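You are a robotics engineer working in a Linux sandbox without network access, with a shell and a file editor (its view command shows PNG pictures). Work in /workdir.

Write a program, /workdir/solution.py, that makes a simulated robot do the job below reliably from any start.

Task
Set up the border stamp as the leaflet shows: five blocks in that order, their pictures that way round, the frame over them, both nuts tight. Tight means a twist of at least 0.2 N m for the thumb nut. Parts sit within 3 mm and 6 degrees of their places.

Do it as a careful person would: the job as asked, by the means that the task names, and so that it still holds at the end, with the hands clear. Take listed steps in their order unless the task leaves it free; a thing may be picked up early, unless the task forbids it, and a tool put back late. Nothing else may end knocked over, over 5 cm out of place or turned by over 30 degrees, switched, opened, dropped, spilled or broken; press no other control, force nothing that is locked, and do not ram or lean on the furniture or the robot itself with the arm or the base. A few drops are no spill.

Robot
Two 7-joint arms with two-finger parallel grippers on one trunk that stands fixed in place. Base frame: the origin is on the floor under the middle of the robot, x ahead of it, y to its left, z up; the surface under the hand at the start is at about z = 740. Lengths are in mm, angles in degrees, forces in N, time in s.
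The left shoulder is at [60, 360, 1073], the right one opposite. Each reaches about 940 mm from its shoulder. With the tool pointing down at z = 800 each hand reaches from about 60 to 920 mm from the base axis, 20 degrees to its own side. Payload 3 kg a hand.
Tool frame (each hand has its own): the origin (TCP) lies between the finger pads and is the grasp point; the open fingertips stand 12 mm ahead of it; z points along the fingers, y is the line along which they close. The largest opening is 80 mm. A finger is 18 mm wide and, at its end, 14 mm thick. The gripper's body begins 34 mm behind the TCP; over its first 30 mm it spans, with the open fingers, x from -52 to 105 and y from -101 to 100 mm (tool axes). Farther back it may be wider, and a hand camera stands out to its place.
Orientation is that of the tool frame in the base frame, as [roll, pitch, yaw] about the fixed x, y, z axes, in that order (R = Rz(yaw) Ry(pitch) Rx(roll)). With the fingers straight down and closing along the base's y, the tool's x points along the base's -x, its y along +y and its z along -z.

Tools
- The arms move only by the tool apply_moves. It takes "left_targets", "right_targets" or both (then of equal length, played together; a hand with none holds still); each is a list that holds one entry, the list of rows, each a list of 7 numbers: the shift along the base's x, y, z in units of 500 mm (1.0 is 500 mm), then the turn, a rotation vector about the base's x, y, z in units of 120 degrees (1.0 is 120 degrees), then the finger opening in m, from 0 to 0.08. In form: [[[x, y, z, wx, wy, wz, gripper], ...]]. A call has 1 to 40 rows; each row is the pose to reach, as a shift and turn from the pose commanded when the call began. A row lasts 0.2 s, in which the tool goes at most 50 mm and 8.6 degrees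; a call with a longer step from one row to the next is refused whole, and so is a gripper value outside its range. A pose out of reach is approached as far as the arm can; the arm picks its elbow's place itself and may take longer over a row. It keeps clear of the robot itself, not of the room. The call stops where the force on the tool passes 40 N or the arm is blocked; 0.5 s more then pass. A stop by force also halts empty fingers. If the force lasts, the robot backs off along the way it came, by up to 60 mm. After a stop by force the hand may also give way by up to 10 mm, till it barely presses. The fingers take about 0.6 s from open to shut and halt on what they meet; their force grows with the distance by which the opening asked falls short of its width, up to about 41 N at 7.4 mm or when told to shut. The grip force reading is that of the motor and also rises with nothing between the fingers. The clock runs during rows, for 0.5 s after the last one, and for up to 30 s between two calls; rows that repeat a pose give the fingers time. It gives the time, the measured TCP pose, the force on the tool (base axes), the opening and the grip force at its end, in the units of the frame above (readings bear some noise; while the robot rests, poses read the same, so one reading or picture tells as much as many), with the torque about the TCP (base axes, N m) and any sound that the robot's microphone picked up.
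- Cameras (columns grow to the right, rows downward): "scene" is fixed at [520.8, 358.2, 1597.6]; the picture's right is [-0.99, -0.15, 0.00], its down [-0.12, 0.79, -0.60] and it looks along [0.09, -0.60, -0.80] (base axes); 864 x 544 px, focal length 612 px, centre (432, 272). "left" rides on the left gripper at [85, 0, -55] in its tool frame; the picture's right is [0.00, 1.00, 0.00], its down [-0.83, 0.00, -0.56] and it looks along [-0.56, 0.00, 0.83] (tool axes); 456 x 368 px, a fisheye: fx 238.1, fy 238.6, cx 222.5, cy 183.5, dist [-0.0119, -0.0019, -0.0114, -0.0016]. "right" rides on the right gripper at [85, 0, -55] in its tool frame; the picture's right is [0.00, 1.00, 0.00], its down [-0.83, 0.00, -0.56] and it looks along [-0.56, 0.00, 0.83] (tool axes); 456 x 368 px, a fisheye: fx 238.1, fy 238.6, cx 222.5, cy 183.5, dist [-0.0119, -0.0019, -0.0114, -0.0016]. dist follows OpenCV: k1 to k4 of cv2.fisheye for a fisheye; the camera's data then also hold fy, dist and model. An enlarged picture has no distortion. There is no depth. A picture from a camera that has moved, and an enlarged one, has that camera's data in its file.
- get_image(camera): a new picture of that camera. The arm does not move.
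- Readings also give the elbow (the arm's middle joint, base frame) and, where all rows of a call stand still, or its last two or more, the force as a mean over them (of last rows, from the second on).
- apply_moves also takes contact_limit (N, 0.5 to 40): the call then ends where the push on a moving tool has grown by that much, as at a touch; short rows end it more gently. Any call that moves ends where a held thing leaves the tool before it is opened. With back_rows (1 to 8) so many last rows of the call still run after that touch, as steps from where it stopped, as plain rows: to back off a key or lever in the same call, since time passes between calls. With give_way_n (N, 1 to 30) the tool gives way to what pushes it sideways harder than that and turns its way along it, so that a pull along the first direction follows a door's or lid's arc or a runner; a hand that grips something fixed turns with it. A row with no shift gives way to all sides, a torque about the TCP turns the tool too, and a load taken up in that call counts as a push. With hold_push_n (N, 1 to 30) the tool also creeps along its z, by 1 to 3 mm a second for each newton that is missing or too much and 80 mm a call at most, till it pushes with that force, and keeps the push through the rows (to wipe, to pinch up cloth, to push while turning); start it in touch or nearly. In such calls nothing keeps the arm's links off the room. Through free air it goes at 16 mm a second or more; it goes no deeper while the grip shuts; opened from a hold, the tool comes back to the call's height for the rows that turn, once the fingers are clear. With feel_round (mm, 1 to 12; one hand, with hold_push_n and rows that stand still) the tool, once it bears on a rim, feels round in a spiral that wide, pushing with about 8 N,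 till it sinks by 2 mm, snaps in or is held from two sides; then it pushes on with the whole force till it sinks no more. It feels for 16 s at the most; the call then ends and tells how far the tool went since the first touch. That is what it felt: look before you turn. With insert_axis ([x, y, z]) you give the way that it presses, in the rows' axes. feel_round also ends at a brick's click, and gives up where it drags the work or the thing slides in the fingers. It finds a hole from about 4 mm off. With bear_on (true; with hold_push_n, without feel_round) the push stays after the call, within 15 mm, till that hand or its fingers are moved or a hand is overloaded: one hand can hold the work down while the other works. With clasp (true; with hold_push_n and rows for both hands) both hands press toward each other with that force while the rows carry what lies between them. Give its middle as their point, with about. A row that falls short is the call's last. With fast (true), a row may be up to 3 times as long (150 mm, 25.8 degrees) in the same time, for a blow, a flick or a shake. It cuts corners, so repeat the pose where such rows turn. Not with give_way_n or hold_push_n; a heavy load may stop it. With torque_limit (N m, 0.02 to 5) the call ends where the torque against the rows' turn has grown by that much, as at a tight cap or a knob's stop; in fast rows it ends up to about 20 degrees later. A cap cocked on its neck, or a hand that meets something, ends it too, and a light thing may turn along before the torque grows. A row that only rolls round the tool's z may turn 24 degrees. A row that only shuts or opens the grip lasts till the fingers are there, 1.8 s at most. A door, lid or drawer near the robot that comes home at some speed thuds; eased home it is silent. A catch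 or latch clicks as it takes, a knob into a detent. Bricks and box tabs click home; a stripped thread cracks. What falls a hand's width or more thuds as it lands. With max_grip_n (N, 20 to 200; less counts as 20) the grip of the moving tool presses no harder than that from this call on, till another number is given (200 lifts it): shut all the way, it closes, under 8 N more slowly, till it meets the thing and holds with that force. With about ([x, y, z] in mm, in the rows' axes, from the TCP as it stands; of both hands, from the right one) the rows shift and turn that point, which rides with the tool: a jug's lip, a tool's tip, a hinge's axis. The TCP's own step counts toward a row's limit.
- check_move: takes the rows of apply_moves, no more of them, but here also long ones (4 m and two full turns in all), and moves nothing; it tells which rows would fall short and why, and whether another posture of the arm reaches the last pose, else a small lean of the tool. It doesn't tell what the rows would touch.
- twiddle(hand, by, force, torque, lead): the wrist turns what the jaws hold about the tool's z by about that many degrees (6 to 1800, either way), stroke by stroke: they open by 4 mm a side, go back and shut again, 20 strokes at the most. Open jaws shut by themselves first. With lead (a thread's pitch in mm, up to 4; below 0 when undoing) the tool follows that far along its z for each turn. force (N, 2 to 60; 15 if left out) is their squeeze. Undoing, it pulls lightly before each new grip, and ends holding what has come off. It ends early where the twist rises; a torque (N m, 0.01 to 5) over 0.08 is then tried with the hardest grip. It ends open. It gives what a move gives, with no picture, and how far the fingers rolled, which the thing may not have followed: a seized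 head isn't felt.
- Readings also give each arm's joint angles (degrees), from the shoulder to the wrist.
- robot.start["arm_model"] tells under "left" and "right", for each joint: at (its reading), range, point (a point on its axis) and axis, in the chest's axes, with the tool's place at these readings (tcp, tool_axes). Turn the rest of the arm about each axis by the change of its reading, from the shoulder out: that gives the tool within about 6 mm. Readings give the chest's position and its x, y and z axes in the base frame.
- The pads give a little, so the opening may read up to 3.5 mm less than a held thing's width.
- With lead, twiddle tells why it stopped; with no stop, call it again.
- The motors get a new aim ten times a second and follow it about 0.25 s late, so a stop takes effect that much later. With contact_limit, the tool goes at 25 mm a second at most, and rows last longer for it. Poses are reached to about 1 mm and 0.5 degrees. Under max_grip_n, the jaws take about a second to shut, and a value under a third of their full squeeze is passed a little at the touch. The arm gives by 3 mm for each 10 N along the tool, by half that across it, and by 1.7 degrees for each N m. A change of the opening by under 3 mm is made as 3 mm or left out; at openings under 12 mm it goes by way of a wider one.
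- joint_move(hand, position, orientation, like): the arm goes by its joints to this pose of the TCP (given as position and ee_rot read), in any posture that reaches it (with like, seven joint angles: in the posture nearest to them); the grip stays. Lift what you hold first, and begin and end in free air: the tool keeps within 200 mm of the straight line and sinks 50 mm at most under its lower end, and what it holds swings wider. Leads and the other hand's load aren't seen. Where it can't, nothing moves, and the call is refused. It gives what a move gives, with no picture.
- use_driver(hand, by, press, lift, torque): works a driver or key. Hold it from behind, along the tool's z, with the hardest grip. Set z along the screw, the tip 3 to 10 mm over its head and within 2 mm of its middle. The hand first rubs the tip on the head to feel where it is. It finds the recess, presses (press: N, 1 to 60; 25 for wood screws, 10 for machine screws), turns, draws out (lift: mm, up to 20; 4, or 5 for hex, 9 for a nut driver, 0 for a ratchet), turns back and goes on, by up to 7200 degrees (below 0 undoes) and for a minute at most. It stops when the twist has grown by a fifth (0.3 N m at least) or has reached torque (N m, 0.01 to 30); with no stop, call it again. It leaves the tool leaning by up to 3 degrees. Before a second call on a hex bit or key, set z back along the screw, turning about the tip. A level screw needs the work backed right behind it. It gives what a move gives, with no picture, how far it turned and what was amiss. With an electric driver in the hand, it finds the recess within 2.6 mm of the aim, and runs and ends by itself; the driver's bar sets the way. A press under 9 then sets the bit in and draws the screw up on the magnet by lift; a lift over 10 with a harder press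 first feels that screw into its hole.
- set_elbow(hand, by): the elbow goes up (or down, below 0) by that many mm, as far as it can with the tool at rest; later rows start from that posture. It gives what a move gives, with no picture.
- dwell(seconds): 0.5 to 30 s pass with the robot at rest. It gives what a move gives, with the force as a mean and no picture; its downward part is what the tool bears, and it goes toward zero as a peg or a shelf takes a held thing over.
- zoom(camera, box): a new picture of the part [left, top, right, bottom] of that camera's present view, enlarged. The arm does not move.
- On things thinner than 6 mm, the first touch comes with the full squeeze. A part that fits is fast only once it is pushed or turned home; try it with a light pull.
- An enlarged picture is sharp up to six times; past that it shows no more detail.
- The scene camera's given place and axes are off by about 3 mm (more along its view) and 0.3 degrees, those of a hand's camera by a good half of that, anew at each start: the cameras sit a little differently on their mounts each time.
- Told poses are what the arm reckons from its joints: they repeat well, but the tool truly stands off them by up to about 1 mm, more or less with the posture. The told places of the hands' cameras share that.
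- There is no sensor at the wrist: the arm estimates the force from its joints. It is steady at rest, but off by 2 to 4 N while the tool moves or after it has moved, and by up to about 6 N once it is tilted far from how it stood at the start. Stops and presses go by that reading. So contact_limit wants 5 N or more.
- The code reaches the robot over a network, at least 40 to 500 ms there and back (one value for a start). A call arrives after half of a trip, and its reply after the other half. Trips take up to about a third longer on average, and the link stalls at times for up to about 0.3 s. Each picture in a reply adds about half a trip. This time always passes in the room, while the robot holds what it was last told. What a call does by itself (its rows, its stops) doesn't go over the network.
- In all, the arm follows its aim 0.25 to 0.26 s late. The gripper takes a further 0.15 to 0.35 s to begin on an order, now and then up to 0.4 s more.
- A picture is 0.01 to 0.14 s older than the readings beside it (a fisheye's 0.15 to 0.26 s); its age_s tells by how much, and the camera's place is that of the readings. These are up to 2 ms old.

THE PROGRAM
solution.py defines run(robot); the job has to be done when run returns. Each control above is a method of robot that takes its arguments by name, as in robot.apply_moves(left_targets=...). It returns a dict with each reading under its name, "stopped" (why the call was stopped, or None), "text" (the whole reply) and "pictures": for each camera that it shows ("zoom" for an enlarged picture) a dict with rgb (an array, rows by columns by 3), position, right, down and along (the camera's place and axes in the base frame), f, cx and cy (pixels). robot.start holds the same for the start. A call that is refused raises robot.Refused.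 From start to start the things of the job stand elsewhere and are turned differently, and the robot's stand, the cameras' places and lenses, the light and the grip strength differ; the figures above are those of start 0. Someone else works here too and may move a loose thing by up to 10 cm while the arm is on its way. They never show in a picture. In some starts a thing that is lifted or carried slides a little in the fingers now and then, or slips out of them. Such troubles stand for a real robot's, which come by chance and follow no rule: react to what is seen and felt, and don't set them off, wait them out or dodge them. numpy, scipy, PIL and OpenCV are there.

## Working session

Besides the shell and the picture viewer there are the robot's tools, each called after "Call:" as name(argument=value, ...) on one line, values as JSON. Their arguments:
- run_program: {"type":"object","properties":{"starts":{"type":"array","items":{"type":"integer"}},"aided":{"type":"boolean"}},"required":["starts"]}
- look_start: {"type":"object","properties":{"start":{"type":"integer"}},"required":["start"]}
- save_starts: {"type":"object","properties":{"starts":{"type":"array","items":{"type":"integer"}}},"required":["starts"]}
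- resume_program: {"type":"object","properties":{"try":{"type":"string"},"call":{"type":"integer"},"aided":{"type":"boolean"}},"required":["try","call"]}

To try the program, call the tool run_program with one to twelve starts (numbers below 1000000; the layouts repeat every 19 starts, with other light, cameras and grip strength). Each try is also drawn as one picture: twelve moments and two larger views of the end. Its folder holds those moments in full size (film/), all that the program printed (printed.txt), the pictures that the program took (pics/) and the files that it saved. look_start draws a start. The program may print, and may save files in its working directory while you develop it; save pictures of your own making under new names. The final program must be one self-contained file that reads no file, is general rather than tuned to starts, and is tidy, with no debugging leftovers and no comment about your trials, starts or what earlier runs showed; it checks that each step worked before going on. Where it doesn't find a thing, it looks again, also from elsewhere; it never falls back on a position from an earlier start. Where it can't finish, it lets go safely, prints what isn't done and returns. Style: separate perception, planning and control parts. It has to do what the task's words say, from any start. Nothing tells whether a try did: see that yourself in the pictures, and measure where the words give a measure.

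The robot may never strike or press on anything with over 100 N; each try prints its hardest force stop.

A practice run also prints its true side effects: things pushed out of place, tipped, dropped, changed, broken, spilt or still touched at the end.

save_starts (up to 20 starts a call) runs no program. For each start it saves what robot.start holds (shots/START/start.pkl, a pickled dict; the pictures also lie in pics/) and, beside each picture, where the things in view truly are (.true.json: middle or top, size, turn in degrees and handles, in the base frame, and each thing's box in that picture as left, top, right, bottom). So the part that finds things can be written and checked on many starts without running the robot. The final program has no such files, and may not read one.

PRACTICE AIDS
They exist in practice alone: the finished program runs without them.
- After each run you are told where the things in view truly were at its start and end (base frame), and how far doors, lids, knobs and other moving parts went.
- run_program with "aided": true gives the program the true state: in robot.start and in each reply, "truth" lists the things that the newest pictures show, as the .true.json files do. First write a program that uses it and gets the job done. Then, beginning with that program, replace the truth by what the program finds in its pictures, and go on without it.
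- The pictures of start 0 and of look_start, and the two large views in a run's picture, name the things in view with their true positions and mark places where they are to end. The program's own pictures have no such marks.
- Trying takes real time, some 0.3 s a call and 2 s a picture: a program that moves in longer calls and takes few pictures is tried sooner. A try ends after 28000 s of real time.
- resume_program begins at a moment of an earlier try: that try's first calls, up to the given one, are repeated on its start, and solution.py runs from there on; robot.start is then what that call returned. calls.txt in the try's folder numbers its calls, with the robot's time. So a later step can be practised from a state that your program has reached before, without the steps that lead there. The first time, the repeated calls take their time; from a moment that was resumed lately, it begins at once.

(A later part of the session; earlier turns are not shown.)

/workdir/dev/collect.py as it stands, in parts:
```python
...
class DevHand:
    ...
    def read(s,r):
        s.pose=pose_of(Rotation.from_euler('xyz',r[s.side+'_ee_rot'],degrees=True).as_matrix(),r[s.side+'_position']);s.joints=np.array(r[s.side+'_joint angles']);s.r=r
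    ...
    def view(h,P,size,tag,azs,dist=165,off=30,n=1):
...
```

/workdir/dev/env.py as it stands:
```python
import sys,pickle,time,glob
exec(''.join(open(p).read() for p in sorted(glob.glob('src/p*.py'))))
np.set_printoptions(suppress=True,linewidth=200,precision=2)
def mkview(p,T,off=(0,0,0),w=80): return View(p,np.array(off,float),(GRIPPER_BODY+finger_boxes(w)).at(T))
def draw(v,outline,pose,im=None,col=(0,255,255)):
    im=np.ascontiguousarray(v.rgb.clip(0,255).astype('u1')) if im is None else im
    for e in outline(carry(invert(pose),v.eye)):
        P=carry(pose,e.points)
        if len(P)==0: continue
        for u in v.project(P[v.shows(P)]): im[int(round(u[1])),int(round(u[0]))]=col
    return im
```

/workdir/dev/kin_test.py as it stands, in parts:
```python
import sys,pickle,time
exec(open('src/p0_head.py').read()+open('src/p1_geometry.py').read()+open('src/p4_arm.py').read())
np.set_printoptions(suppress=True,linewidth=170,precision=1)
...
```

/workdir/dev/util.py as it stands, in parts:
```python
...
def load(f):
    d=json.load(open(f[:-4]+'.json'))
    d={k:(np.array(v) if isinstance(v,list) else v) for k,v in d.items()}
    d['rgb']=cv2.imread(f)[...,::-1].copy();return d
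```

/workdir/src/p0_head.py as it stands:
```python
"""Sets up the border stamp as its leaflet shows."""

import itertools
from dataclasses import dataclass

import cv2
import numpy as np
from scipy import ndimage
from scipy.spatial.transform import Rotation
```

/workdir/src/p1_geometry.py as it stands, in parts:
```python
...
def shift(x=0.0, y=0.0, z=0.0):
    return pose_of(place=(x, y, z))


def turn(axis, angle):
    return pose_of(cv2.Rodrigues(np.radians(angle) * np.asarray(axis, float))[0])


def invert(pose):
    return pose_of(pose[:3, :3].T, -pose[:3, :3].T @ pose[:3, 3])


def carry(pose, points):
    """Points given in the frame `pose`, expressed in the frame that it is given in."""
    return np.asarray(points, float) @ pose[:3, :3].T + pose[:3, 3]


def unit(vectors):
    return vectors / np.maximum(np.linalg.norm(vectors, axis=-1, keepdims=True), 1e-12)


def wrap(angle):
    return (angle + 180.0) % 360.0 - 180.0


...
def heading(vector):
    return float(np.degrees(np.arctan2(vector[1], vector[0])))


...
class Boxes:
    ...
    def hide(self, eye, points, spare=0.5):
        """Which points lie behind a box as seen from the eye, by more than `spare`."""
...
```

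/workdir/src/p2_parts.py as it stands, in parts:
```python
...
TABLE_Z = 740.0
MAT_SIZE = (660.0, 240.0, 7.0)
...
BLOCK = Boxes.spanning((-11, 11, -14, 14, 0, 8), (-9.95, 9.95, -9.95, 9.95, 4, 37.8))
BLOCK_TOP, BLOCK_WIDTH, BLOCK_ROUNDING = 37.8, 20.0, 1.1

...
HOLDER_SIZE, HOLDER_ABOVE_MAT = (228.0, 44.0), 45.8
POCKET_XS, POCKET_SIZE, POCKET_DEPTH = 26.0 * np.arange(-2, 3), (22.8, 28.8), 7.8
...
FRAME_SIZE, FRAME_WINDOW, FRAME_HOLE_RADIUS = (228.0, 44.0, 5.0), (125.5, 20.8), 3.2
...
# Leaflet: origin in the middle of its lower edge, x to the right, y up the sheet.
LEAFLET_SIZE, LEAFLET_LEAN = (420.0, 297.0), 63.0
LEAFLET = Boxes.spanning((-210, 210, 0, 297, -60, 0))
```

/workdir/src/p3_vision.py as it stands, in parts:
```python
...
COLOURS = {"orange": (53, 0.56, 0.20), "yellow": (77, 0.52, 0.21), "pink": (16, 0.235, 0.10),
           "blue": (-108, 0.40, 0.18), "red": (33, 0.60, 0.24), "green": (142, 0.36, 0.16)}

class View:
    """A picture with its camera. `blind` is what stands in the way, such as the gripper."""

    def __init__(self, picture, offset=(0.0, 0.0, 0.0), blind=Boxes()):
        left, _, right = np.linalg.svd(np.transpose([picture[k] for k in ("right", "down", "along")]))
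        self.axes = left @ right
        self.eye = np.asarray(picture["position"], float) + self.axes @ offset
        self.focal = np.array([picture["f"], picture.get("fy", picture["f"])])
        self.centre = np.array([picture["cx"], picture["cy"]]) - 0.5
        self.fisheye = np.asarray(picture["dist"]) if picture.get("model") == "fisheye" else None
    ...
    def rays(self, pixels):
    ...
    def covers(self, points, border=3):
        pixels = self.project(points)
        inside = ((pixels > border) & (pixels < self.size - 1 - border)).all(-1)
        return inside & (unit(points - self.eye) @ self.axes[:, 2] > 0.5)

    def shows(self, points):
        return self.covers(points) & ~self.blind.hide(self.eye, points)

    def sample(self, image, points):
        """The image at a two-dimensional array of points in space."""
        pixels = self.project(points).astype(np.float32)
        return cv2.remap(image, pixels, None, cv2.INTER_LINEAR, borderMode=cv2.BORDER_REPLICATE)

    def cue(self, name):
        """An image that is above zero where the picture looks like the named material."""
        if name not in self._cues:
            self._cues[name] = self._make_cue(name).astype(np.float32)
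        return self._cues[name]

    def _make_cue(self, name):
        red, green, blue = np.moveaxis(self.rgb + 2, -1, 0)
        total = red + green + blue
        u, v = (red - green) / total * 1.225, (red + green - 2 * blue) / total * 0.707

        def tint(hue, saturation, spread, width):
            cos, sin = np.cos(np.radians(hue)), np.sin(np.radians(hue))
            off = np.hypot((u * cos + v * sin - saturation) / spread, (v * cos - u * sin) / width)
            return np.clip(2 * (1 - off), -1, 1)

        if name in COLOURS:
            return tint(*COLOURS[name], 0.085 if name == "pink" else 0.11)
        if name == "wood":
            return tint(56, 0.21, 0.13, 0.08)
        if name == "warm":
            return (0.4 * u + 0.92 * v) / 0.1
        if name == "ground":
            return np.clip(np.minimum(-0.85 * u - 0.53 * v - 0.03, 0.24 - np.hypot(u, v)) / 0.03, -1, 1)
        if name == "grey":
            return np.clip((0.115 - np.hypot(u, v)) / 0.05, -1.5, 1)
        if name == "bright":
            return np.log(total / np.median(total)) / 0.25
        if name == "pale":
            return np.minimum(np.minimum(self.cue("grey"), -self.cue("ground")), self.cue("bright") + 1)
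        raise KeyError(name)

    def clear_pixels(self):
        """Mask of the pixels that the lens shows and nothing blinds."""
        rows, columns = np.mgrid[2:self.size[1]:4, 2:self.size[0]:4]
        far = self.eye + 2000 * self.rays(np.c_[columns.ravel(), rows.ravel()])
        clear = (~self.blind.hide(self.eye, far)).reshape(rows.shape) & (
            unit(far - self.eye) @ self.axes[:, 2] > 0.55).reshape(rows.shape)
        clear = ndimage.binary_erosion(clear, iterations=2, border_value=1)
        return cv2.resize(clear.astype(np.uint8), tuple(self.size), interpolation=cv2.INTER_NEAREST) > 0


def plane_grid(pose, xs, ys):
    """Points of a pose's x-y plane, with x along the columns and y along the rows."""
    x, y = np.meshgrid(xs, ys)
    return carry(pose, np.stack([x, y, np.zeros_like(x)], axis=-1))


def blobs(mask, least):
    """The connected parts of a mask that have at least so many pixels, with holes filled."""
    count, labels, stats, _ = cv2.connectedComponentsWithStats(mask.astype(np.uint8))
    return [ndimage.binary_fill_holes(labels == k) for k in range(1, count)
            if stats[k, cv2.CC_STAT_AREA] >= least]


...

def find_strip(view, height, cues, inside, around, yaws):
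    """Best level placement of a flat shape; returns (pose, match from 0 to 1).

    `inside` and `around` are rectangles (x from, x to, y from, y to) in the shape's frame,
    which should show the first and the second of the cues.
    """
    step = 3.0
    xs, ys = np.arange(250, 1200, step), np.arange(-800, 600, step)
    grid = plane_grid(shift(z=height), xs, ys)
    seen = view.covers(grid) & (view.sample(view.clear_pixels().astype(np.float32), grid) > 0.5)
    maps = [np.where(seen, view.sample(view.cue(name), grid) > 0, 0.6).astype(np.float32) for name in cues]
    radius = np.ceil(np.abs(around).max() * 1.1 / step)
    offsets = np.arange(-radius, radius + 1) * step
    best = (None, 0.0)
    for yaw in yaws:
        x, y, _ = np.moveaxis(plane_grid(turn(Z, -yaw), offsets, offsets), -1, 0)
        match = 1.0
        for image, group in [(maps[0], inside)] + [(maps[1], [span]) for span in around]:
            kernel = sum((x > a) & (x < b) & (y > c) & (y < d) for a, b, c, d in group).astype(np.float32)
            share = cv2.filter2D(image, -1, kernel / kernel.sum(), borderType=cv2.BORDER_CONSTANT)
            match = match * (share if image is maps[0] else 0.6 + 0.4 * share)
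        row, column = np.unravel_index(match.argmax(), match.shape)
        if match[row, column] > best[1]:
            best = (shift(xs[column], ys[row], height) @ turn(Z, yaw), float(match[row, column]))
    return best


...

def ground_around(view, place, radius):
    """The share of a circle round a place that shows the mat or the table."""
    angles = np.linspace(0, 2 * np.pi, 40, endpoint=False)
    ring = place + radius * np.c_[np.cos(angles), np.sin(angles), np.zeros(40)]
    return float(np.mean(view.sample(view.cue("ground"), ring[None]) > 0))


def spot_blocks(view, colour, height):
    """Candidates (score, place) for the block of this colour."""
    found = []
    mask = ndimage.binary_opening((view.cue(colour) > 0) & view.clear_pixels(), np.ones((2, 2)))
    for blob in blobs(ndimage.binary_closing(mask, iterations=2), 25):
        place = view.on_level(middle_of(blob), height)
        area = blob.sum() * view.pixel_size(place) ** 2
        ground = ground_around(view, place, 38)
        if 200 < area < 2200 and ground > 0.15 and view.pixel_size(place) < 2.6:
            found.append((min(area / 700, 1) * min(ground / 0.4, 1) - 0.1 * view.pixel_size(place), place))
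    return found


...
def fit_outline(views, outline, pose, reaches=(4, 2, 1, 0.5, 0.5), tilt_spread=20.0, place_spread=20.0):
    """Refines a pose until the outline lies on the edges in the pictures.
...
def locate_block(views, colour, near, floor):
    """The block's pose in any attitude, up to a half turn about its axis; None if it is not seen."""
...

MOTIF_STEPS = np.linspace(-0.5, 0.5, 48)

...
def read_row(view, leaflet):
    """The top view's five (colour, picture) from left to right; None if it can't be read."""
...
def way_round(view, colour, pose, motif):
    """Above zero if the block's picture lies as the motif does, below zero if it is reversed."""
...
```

```bash
cd /workdir && d=$(ls -d runs/*/ | tail -1); cat $d/out.txt | cut -c1-200
```

```text
[4] open [647.4 -48.8 815.2  -0.4  -0.1  90.4] w 35.9 F [ 0.   1.2 -0.2] M [ 0.   -0.17 -0.11] t 615.9
[6] shut [647.  -48.9 815.3  -0.4  -0.   90.4] w 25.3 F [0.6 2.1 0.8] M [-0.17 -0.11  0.02] t 618.6
   [7 apply_moves] stopped: stopped in row 2 (right hand): the torque grew by the amount asked; the commanded pose is now the measured one
[7] lim 0.25 [647.  -48.9 815.3  -0.4   0.   89.5] w 25.3 F [-0.9  0.8  0.7] M [-0.13 -0.12 -0.27] t 619.5
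[8] dwell [647.1 -48.9 815.3  -0.4   0.   89.6] w 25.3 F [0.  1.9 0. ] M [-0.16 -0.16 -0.07] t 621.1
['right_mean force: [-0.89, 1.34, 0.44]', 'right_moment: [-0.16, -0.16, -0.07]']
[([647.0, -50.0, 805.0], -105.0, 0), ([648.0, -150.0, 779.0], -90.0, 0), ([648.0, -149.0, 763.0], -90.0, 0)]
[10] open [647.1 -48.9 815.4  -0.4   0.   89.8] w 36.3 F [ 0.   1.2 -0.1] M [-0.06 -0.13 -0.08] t 622.8
[([647.0, -50.0, 805.0], -105.0, 0), ([648.0, -150.0, 779.0], -90.0, 0), ([648.0, -149.0, 763.0], -90.0, 0)]
[15] open [647.4 -49.7 814.7  -0.2  -0.3  90.1] w 36.3 F [-0.9  1.2 -0.7] M [-0.15 -0.07  0.  ] t 627.5
[17] shut [647.3 -49.7 814.6  -0.2  -0.3  90.1] w 25.3 F [-1.3  1.1 -0.9] M [ 0.04 -0.09 -0.06] t 630.2
   [18 apply_moves] stopped: stopped in row 7 (right hand): the torque grew by the amount asked; the commanded pose is now the measured one
[18] lim 0.35 [647.8  -49.4  814.7   -0.33  -0.16  81.8 ] w 25.3 F [-0.3  1.8 -0.3] M [-0.32 -0.06 -0.08] t 632.7
[19] dwell [647.7  -49.4  814.6   -0.33  -0.16  81.9 ] w 25.3 F [-1.4  0.7  0.4] M [-0.06  0.01 -0.18] t 634.2
['right_mean force: [-0.63, 1.37, 0.08]', 'right_moment: [-0.06, 0.01, -0.18]']
[([648.0, -50.0, 805.0], -112.0, 0), ([648.0, -150.0, 779.0], -90.0, 0), ([648.0, -149.0, 763.0], -90.0, 0)]
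[21] open [647.7  -49.4  814.6   -0.33  -0.16  81.9 ] w 36.3 F [-0.3  1.4 -0.2] M [-0.21 -0.05 -0.08] t 635.7
[([648.0, -50.0, 805.0], -112.0, 0), ([648.0, -150.0, 779.0], -90.0, 0), ([648.0, -149.0, 763.0], -90.0, 0)]
[26] open [647.9 -49.3 815.4   0.2  -0.1  90. ] w 36.3 F [-0.3  1.   0.2] M [-0.14 -0.04  0.01] t 640.6
[28] shut [647.9 -49.3 815.4   0.2  -0.1  90. ] w 25.8 F [-0.9  0.8  0.6] M [-0.04 -0.03 -0.05] t 643.4
   [29 apply_moves] stopped: stopped in row 12 (right hand): the torque grew by the amount asked; the commanded pose is now the measured one
[29] lim 0.5 [647.8  -48.9  815.4    0.1   -0.03  74.9 ] w 25.3 F [-0.7  0.6  0.3] M [-0.03  0.13 -0.26] t 647.9
[30] dwell [647.9  -48.9  815.4    0.1   -0.03  75.  ] w 25.3 F [-0.1  1.1  0.1] M [-0.16  0.14 -0.06] t 649.4
['right_mean force: [-0.59, 0.69, 0.27]', 'right_moment: [-0.16, 0.14, -0.06]']
[([648.0, -50.0, 805.0], -118.0, 0), ([648.0, -150.0, 779.0], -90.0, 0), ([648.0, -149.0, 763.0], -90.0, 0)]
[32] open [647.9  -48.9  815.4    0.1   -0.03  75.  ] w 36.3 F [0.2 0.6 0.2] M [-0.08  0.12 -0.03] t 651.1
[([648.0, -50.0, 805.0], -118.0, 0), ([648.0, -150.0, 779.0], -90.0, 0), ([648.0, -149.0, 763.0], -90.0, 0)]
[37] open [647.9 -48.4 815.2   0.1  -0.1  90.2] w 36.3 F [ 0.2  0.8 -0.5] M [ 0.04  0.12 -0.2 ] t 656.2
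[39] shut [648.  -48.4 815.2   0.1  -0.1  90.2] w 26.0 F [ 0.4  1.1 -0.5] M [ 0.14  0.12 -0.18] t 658.8
   [40 apply_moves] stopped: stopped in row 19 (right hand): the torque grew by the amount asked; the commanded pose is now the measured one
[40] lim 0.7 [648.1  -48.2  815.2   -0.18   0.08  65.6 ] w 25.5 F [-0.3  1.1 -0.1] M [ 0.05  0.1  -0.2 ] t 665.4
[41] dwell [648.1  -48.2  815.2   -0.27   0.12  65.7 ] w 25.5 F [-0.4  1.  -0.2] M [-0.09  0.07 -0.16] t 666.9
['right_mean force: [-0.27, 1.13, -0.16]', 'right_moment: [-0.09, 0.07, -0.16]']
[([648.0, -50.0, 805.0], -125.0, 0), ([648.0, -150.0, 779.0], -90.0, 0), ([648.0, -149.0, 763.0], -90.0, 0)]
[43] open [648.1  -48.3  815.2   -0.27   0.12  66.2 ] w 35.4 F [ 0.   1.  -0.2] M [-0.04  0.05 -0.12] t 668.6
[([648.0, -50.0, 805.0], -125.0, 0), ([648.0, -150.0, 779.0], -90.0, 0), ([648.0, -149.0, 763.0], -90.0, 0)]
```

```bash
cd /workdir
python3 - <<'E'
s=open('src/p3_vision.py').read()
a=s.index("def find_strip(");b=s.index("def ground_around")
s=s[:a]+'''def find_strip(views, height, cues, inside, around, yaws):
    """Best level placement of a flat shape; returns (pose, match from 0 to 1).

    `inside` and `around` are rectangles (x from, x to, y from, y to) in the shape's frame,
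    which should show the first and the second of the cues.
    """
    step = 3.0
    xs, ys = np.arange(280, 1100, step), np.arange(-750, 400, step)
    grid = plane_grid(shift(z=height), xs, ys)
    weights = [view.sees_clearly(grid) * 1e6 / ((grid - view.eye) ** 2).sum(-1) for view in views]
    maps = [((0.005 + sum(weight * (view.sample(view.cue(name), grid) > 0) for view, weight in zip(views, weights)))
             / (0.01 + sum(weights))).astype(np.float32) for name in cues]
    radius = np.ceil(np.abs(around).max() * 1.1 / step)
    offsets = np.arange(-radius, radius + 1) * step
    best = (None, 0.0)
    for yaw in yaws:
        x, y, _ = np.moveaxis(plane_grid(turn(Z, -yaw), offsets, offsets), -1, 0)
        match = 1.0
        for image, group in [(maps[0], inside)] + [(maps[1], [span]) for span in around]:
            kernel = sum((x > a) & (x < b) & (y > c) & (y < d) for a, b, c, d in group).astype(np.float32)
            share = cv2.filter2D(image, -1, kernel / kernel.sum(), borderType=cv2.BORDER_CONSTANT)
            match = match * (share if image is maps[0] else 0.6 + 0.4 * share)
        row, column = np.unravel_index(match.argmax(), match.shape)
        if match[row, column] > best[1]:
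            best = (shift(xs[column], ys[row], height) @ turn(Z, yaw), float(match[row, column]))
    return best


def spot_holder(views):
    height = TABLE_Z + MAT_SIZE[2] + HOLDER_ABOVE_MAT
    around = [(-70, 70, 28, 40), (-70, 70, -62, -50), (134, 146, -25, 25), (-146, -134, -25, 25)]
    pose, match = find_strip(views, height, ("wood", "ground"), [(-120, 120, -21, 21)], around,
                             np.arange(-180, 0, 4.0))
    return pose if match > 0.45 else None


def spot_frame(views, height):
    inside = [(-112, -65, -20, 20), (65, 112, -20, 20), (-65, 65, 12, 20), (-65, 65, -20, -12)]
    around = [(-110, 110, 25, 31), (-110, 110, -34, -28), (118, 126, -20, 20), (-126, -118, -20, 20),
              (-58, 58, -6, 6)]
    pose, match = find_strip(views, height, ("pale", "ground"), inside, around, np.arange(-180, 0, 3.0))
    return pose @ shift(z=-FRAME_SIZE[2]) if match > 0.4 else None


def spot_leaflet(views):
    around = [(-200, 200, -14, -2), (-230, -216, -4, 10), (216, 230, -4, 10)]
    pose, match = find_strip(views, TABLE_Z, ("pale", "ground"), [(-208, 208, 2, 12)], around,
                             np.arange(-130, -49, 2.0))
    return pose @ turn(X, LEAFLET_LEAN) if match > 0.5 else None


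'''+s[b:]
a=s.index("    def clear_pixels(self):");b=s.index("def plane_grid")
s=s[:a]+'''    @cached_property
    def clear_pixels(self):
        """Mask of the pixels that the lens shows and nothing blinds."""
        rows, columns = np.mgrid[2:self.size[1]:4, 2:self.size[0]:4]
        far = self.eye + 2000 * self.rays(np.c_[columns.ravel(), rows.ravel()])
        clear = ~self.blind.hide(self.eye, far) & (unit(far - self.eye) @ self.axes[:, 2] > 0.55)
        clear = ndimage.binary_erosion(clear.reshape(rows.shape), iterations=2, border_value=1)
        return cv2.resize(clear.astype(np.uint8), tuple(self.size), interpolation=cv2.INTER_NEAREST) > 0

    def sees_clearly(self, grid):
        return self.covers(grid) & (self.sample(self.clear_pixels.astype(np.float32), grid) > 0.5)


'''+s[b:]
s=s.replace("view.clear_pixels(), np.ones","view.clear_pixels, np.ones").replace("seen = view.covers(grid) & (view.sample(view.clear_pixels().astype(np.float32), grid) > 0.5)","seen = view.sees_clearly(grid)")
open('src/p3_vision.py','w').write(s)
s=open('src/p0_head.py').read()
s=s.replace("from dataclasses import dataclass\n","from dataclasses import dataclass\nfrom functools import cached_property\n")
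open('src/p0_head.py','w').write(s)
E
cat > dev/t_leaf.py <<'E'
exec(open('dev/env.py').read())
offs=pickle.load(open('dev/offs.pkl','rb'));ims=[]
for f in sorted(glob.glob('runs/01[01]_*/log.pkl')):
    log,th=pickle.load(open(f,'rb'))
    S=[mkview(p,T,offs[f] if h=='right' else (0,0,0)) for t,h,p,T in log if t in('survey',)]
    t0=time.time();L=spot_leaflet(S);t1=time.time()
    c=[t for t in th if 'leaflet' in t['name']][0];T0=shift(*c['centre'][:2],740)@turn(Z,c['yaw'])@shift(y=-96.5)
    Lf=fit_outline(S,leaflet_outline,L,(10,6,3,2),3,20);d=lambda T:np.r_[T[:3,3]-T0[:3,3],heading(T[:3,0])-c['yaw']]
    P=[mkview(p,T,offs[f]) for t,h,p,T in log if t=='panel'];row=read_row(P[0],Lf.pose) if P else None
    print(f[5:16],d(L),d(Lf.pose),round(Lf.support,2),round(t1-t0,1),row and ''.join(r[0][0] for r in row),end=' ')
    if row:
        ims.append(np.hstack([r[1][::-1] for r in row]));mot=dict(row)
        for t,h,p,T in log:
            if isinstance(t,dict) and 'block' in t['name'] and t['tilt']<30 and t['name'].split()[0] in mot:
                col=t['name'].split()[0];v=mkview(p,T,offs[f]);fit=locate_block([v],col,np.array(t['centre']),740)
                if fit:
                    B=fit.pose if abs(wrap(heading(fit.pose[:3,0])-t['yaw']))<90 else fit.pose@turn(Z,180)
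                    print(col[0],f'{way_round(v,col,B,mot[col]):.2f}',end=' ')
    print()
cv2.imwrite('tmp.png',cv2.resize((255-255*np.vstack([np.hstack(ims[k:k+2]) for k in range(0,len(ims)-1,2)])).astype('u1'),None,fx=3,fy=3))
E
python3 dev/t_leaf.py
```

```text
010_start1/ [ 2.44 -0.63  0.    0.  ] [-1.77  0.58  4.34 -0.38] 0.83 1.2 None 
010_start14 [1.39 1.06 0.   0.  ] [ 0.98  0.65  3.09 -0.25] 0.96 1.2 None 
010_start15 [-1.56 -2.37  0.    0.  ] [ 1.66 -0.11  1.   -0.34] 0.95 1.2 None 
010_start16 [1.5 5.  0.  0. ] [-0.23  2.33  2.89 -0.1 ] 0.72 1.1 None 
011_start22 [ 0.73 -2.41  0.    1.  ] [ 2.39 -0.51 -0.07 -0.04] 0.96 1.1 None 
011_start26 [-0.5 -3.   0.   0. ] [-0.91  1.05  3.68 -0.52] 0.89 1.1 None 
011_start29 [2.56 2.57 0.   0.  ] [0.29 0.36 3.28 0.66] 0.95 1.2 None 
011_start31 [0.56 1.43 0.   0.  ] [-0.2  -2.59  2.61  0.4 ] 0.89 1.2 None 
011_start36 [ 0.56  6.43  0.   -2.  ] [ 0.16  0.56  1.86 -0.54] 0.77 1.2 None 
011_start37 [4.56 2.57 0.   0.  ] [-0.18  0.08  5.01  0.52] 0.82 1.2 None Traceback (most recent call last):
  File "/workdir/dev/t_leaf.py", line 20, in <module>
    cv2.imwrite('tmp.png',cv2.resize((255-255*np.vstack([np.hstack(ims[k:k+2]) for k in range(0,len(ims)-1,2)])).astype('u1'),None,fx=3,fy=3))
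                                              ~~~~~~~~~^^^^^^^^^^^^^^^^^^^^^^^^^^^^^^^^^^^^^^^^^^^^^^^^^^^^^^^^
    return _nx.concatenate(arrs, 0, dtype=dtype, casting=casting)
           ~~~~~~~~~~~~~~~^^^^^^^^^^^^^^^^^^^^^^^^^^^^^^^^^^^^^^^
ValueError: need at least one array to concatenate
```

View /workdir/tmp.png

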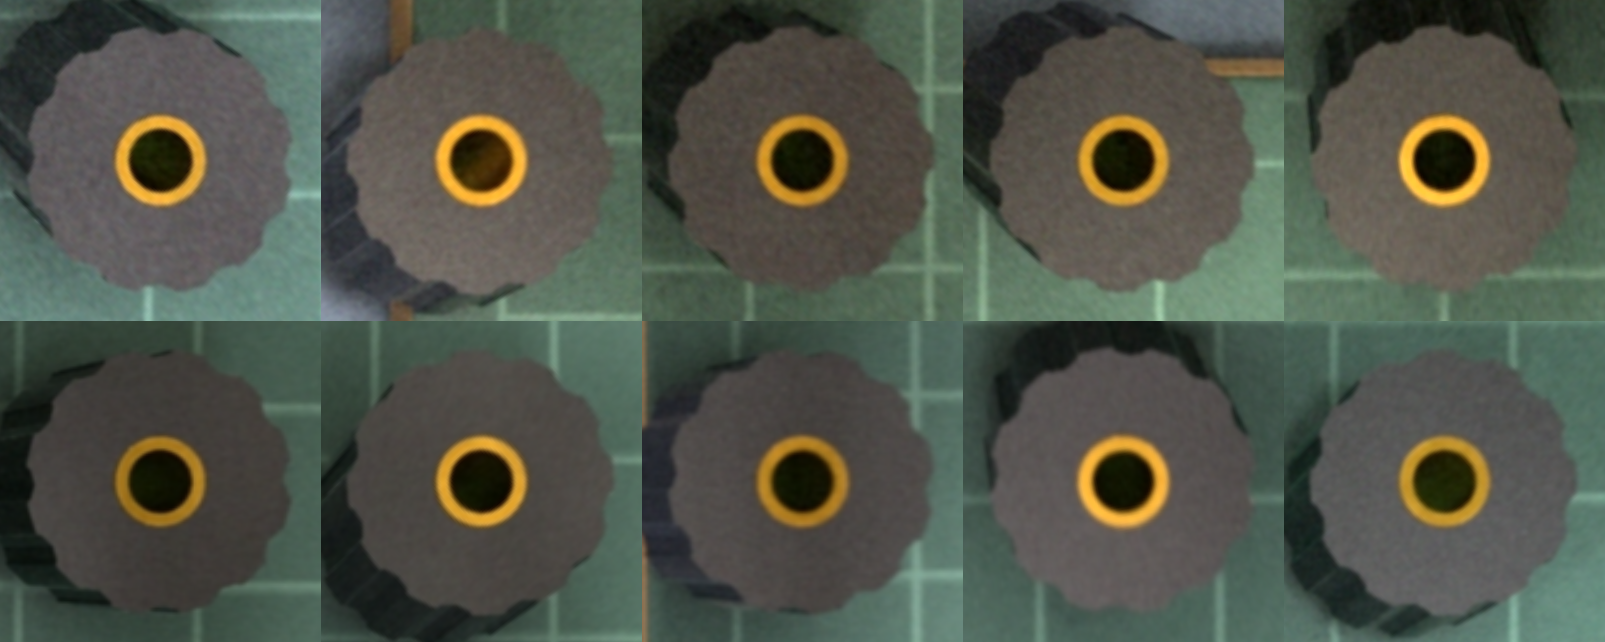

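```bash
cd /workdir && cat > dev/t_leaf2.py <<'E'
exec(open('dev/env.py').read())
offs=pickle.load(open('dev/offs.pkl','rb'));ims=[]
for f in sorted(glob.glob('runs/01[01]_*/log.pkl'))[:8:2]:
    log,th=pickle.load(open(f,'rb'))
    c=[t for t in th if 'leaflet' in t['name']][0];T0=shift(*c['centre'][:2],740)@turn(Z,c['yaw'])@shift(y=-96.5)@turn(X,63)
    P=[mkview(p,T,offs[f]) for t,h,p,T in log if t=='panel']
    if not P: print('no panel');continue
    g=plane_grid(T0,np.arange(20,205,.2),np.arange(100,20,-.2));v=P[0]
    ims.append(v.sample(v.rgb,g).astype('u1'))
cv2.imwrite('tmp.png',np.vstack([np.hstack(ims[k:k+2]) for k in range(0,len(ims)-1,2)])[...,::-1])
E
python3 dev/t_leaf2.py
```

```text
(no output)
```

View /workdir/tmp.png

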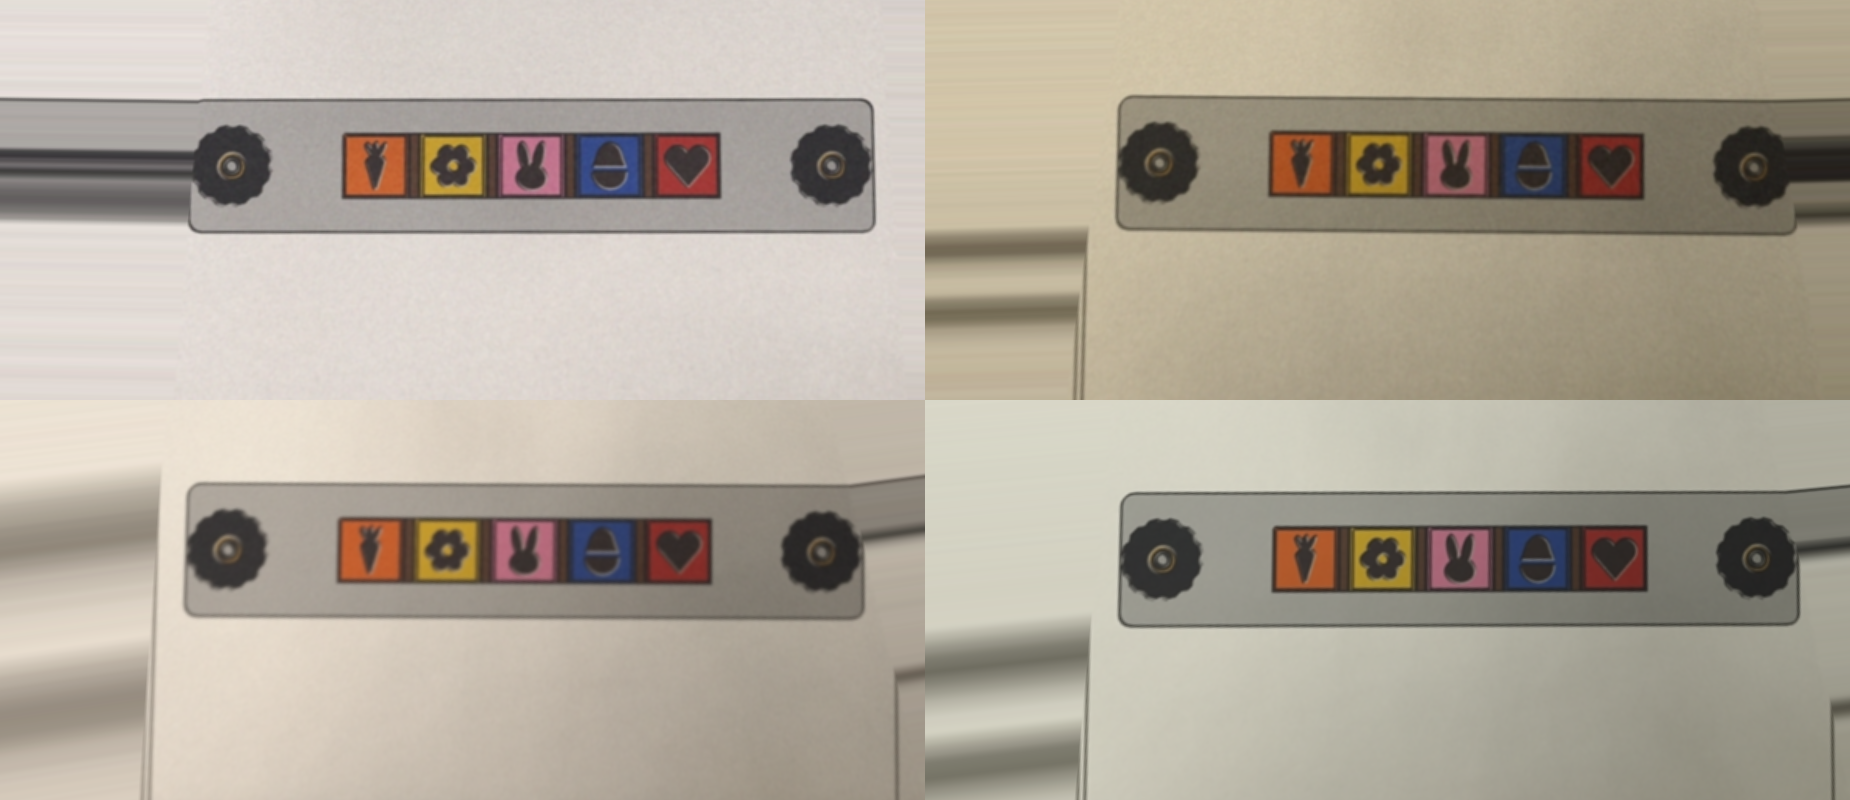

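```bash
cd /workdir && python3 - <<'E'
s=open('src/p3_vision.py').read()
a=s.index("MOTIF_STEPS = ")
s=s[:a]+'''MOTIF_STEPS = np.linspace(-0.5, 0.5, 48) * BLOCK_WIDTH
MOTIF_INNER = (slice(4, -4),) * 2


def face_colour(patch):
    """The colour of a block's face round its picture."""
    rim = np.maximum(*np.abs(np.meshgrid(MOTIF_STEPS, MOTIF_STEPS)))
    return np.median(patch[(rim > 7.0) & (rim < 8.8)], axis=0)


def motif_of(patch):
    """From 0 on a face's colour to 1 on its dark picture."""
    face = face_colour(patch)
    tint = face - face.mean()
    return np.clip(1 - patch @ tint / max(face @ tint, 1e-6), 0, 1).astype(np.float32)


def colour_name(rgb):
    def distance(name):
        hue, saturation, _ = COLOURS[name]
        return np.hypot(*(chroma(rgb) - saturation * np.array([np.cos(np.radians(hue)), np.sin(np.radians(hue))])))
    return min(COLOURS, key=distance)


def read_row(view, leaflet):
    """The top view's five (colour, picture) from left to right; None if it can't be read."""
    step = 0.25
    xs, ys = (np.arange(-reach, reach, step) + middle for reach, middle in zip((75, 45), LEAFLET_TOP_VIEW))
    grid = plane_grid(leaflet, xs, ys)
    sheet = view.sample(view.rgb, grid)
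    sheet /= np.median(sheet[view.covers(grid)], axis=0)
    ink = ((sheet.min(2) < 0.42) | (np.ptp(sheet, axis=2) > 0.2)) & view.covers(grid)
    for blob in blobs(ndimage.binary_opening(ndimage.binary_closing(ink, iterations=2), iterations=4), 500 / step ** 2):
        (column, row), sides, angle = cv2.minAreaRect(np.argwhere(blob)[:, ::-1].astype(np.float32))
        if not (5.2 < max(sides) / min(sides) < 6.5 and blob.sum() > 0.88 * np.prod(sides)):
            continue
        scale = max(sides) * step / (FRAME_WINDOW[0] + 0.8)
        window = leaflet @ shift(xs[0] + column * step, ys[0] + row * step) @ turn(Z, wrap(4 * angle) / 4)
        grey = view.sample(view.rgb, plane_grid(window, scale * POCKET_XS, scale * np.array([-16, 16])))
        faces = [view.sample(view.rgb, plane_grid(window, scale * (x + MOTIF_STEPS), scale * MOTIF_STEPS))
                 * grey.mean() / grey.mean((0, 1)) for x in POCKET_XS]
        row = [(colour_name(face_colour(face)), motif_of(face)) for face in faces]
        if len(dict(row)) == len(row):
            return row
    return None


def likeness(motif, seen):
    return float(cv2.matchTemplate(motif * np.pad(np.ones((42, 42), np.float32), 3), seen[MOTIF_INNER],
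                                   cv2.TM_CCOEFF_NORMED).max())


def looks_same_reversed(motif):
    return likeness(motif, motif) - likeness(motif[::-1, ::-1], motif) < 0.04


def way_round(view, pose, motif):
    """Above zero if the block's picture lies as the motif does, below zero if it is reversed."""
    eye = carry(invert(pose), view.eye) - BLOCK_TOP * Z
    grid = plane_grid(pose @ shift(z=BLOCK_TOP + BLOCK_RELIEF), MOTIF_STEPS, MOTIF_STEPS)
    if unit(eye)[2] < 0.4 or not view.shows(grid[8:-7:8, 8:-7:8].reshape(-1, 3)).all():
        return 0.0
    seen = motif_of(view.sample(view.rgb, grid))
    wall = BLOCK_RELIEF * eye[1::-1] / eye[2] * len(MOTIF_STEPS) / BLOCK_WIDTH
    upright, reverse = (likeness(np.max([ndimage.shift(picture, wall * part, order=1) for part in (0, 0.5, 1)], axis=0),
                                 seen) for picture in (motif, motif[::-1, ::-1]))
    return upright - reverse
'''
s=s.replace('''class View:
''','''def chroma(rgb):
    """Where colours lie in the chroma plane, whatever their brightness."""
    red, green, blue = np.moveaxis(rgb + 2, -1, 0)
    return np.array([1.225 * (red - green), 0.707 * (red + green - 2 * blue)]) / (red + green + blue)


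class View:
''')
s=s.replace('''        red, green, blue = np.moveaxis(self.rgb + 2, -1, 0)
        total = red + green + blue
        u, v = (red - green) / total * 1.225, (red + green - 2 * blue) / total * 0.707
''','''        u, v = chroma(self.rgb)
''').replace("            return np.log(total / np.median(total)) / 0.25","            total = self.rgb.sum(2) + 6\n            return np.log(total / np.median(total)) / 0.25")
open('src/p3_vision.py','w').write(s)
s=open('src/p2_parts.py').read()
s=s.replace("BLOCK_TOP, BLOCK_WIDTH, BLOCK_ROUNDING = 37.8, 20.0, 1.1","BLOCK_TOP, BLOCK_RELIEF, BLOCK_WIDTH, BLOCK_ROUNDING = 37.8, 1.4, 20.0, 1.1")
s=s.replace("LEAFLET_SIZE, LEAFLET_LEAN = (420.0, 297.0), 63.0","LEAFLET_SIZE, LEAFLET_LEAN = (420.0, 297.0), 63.0\nLEAFLET_TOP_VIEW = (126.0, 67.0)  # the middle of the panel \"from above\"")
open('src/p2_parts.py','w').write(s)
s=open('dev/t_leaf.py').read()
s=s.replace("way_round(v,col,B","way_round(v,B").replace("print(f[5:16],d(L),d(Lf.pose),round(Lf.support,2),round(t1-t0,1),","print(f[5:16],row and ' '.join(f'{1-likeness(m[::-1,::-1],m):.2f}' for c,m in row),")
open('dev/t_leaf.py','w').write(s)
E
python3 dev/t_leaf.py
```

```text
010_start1/ 0.12 0.00 0.18 0.09 0.34 oypbr p 0.20 o 0.26 b 0.07 r 0.29 y 0.01 
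010_start14 0.11 0.00 0.18 0.08 0.37 oypbr o 0.12 p 0.15 b 0.08 y 0.01 
010_start15 0.11 0.00 0.18 0.08 0.39 oypbr p 0.07 p 0.11 o 0.12 r 0.40 
010_start16 0.12 0.00 0.18 0.08 0.38 oypbr p 0.14 r 0.38 y -0.00 b 0.08 
011_start22 0.10 0.00 0.19 0.08 0.38 oypbr p 0.19 o 0.11 y 0.00 r 0.36 
011_start26 0.11 0.00 0.19 0.08 0.38 oypbr p 0.20 o 0.16 b 0.07 y 0.01 r 0.00 r 0.26 
011_start29 0.12 0.00 0.20 0.09 0.38 oypbr o 0.15 p 0.13 y 0.00 r 0.40 
011_start31 0.11 0.00 0.19 0.08 0.37 oypbr o 0.12 b 0.07 r 0.37 y 0.03 
011_start36 0.11 0.01 0.18 0.08 0.34 oypbr p 0.17 o 0.10 r 0.34 b 0.07 
011_start37 0.10 0.00 0.18 0.08 0.37 oypbr p 0.19 o 0.03 o 0.19 r 0.34 y 0.08 
```

View /workdir/tmp.png

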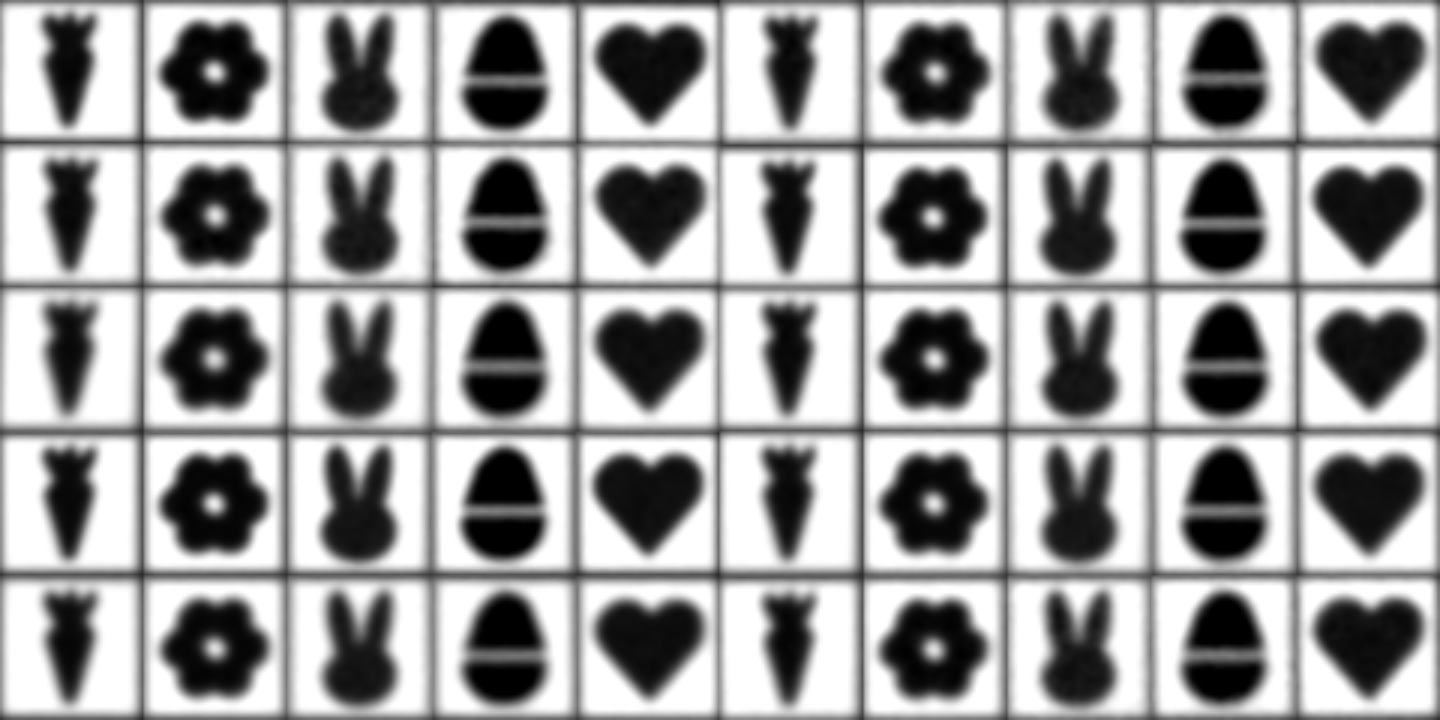

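```bash
cd /workdir
cat > dev/t_sup.py <<'E'
exec(open('dev/env.py').read())
import json
from PIL import Image
def load(p):
    d=json.load(open(p[:-4]+'.json'));d['rgb']=np.array(Image.open(p).convert('RGB'));return d
v=View(load('runs/014_start0/pics/032_right.png'),np.array([-.5,-.6,-1.6]))
H=shift(648.5,-148,0)@turn(Z,-90);ims=[]
for z in (757,):
    g=plane_grid(shift(z=z)@H,np.arange(-150,150,.25),np.arange(10,-140,-.25));im=np.ascontiguousarray(v.sample(v.rgb,g).astype('u1'))
    for x in range(-150,150,10): cv2.line(im,((x+150)*4,0),((x+150)*4,8+8*(x%50==0)),(255,255,0))
    for y in range(10,-140,-10): cv2.line(im,(0,(10-y)*4),(8+8*(y%50==0),(10-y)*4),(255,255,0))
    ims.append(im)
cv2.imwrite('tmp.png',np.vstack(ims)[...,::-1])
E
python3 dev/t_sup.py; python3 -c "
import pickle;s=pickle.load(open('shots/0/start.pkl','rb'));print(s['arm_model']['right']['range'])"
```

```text
[[-164.0, 164.0], [-99.0, 99.0], [-164.0, 164.0], [6.0, 174.0], [-164.0, 164.0], [-33.0, 179.0], [-209.0, 119.0]]
```

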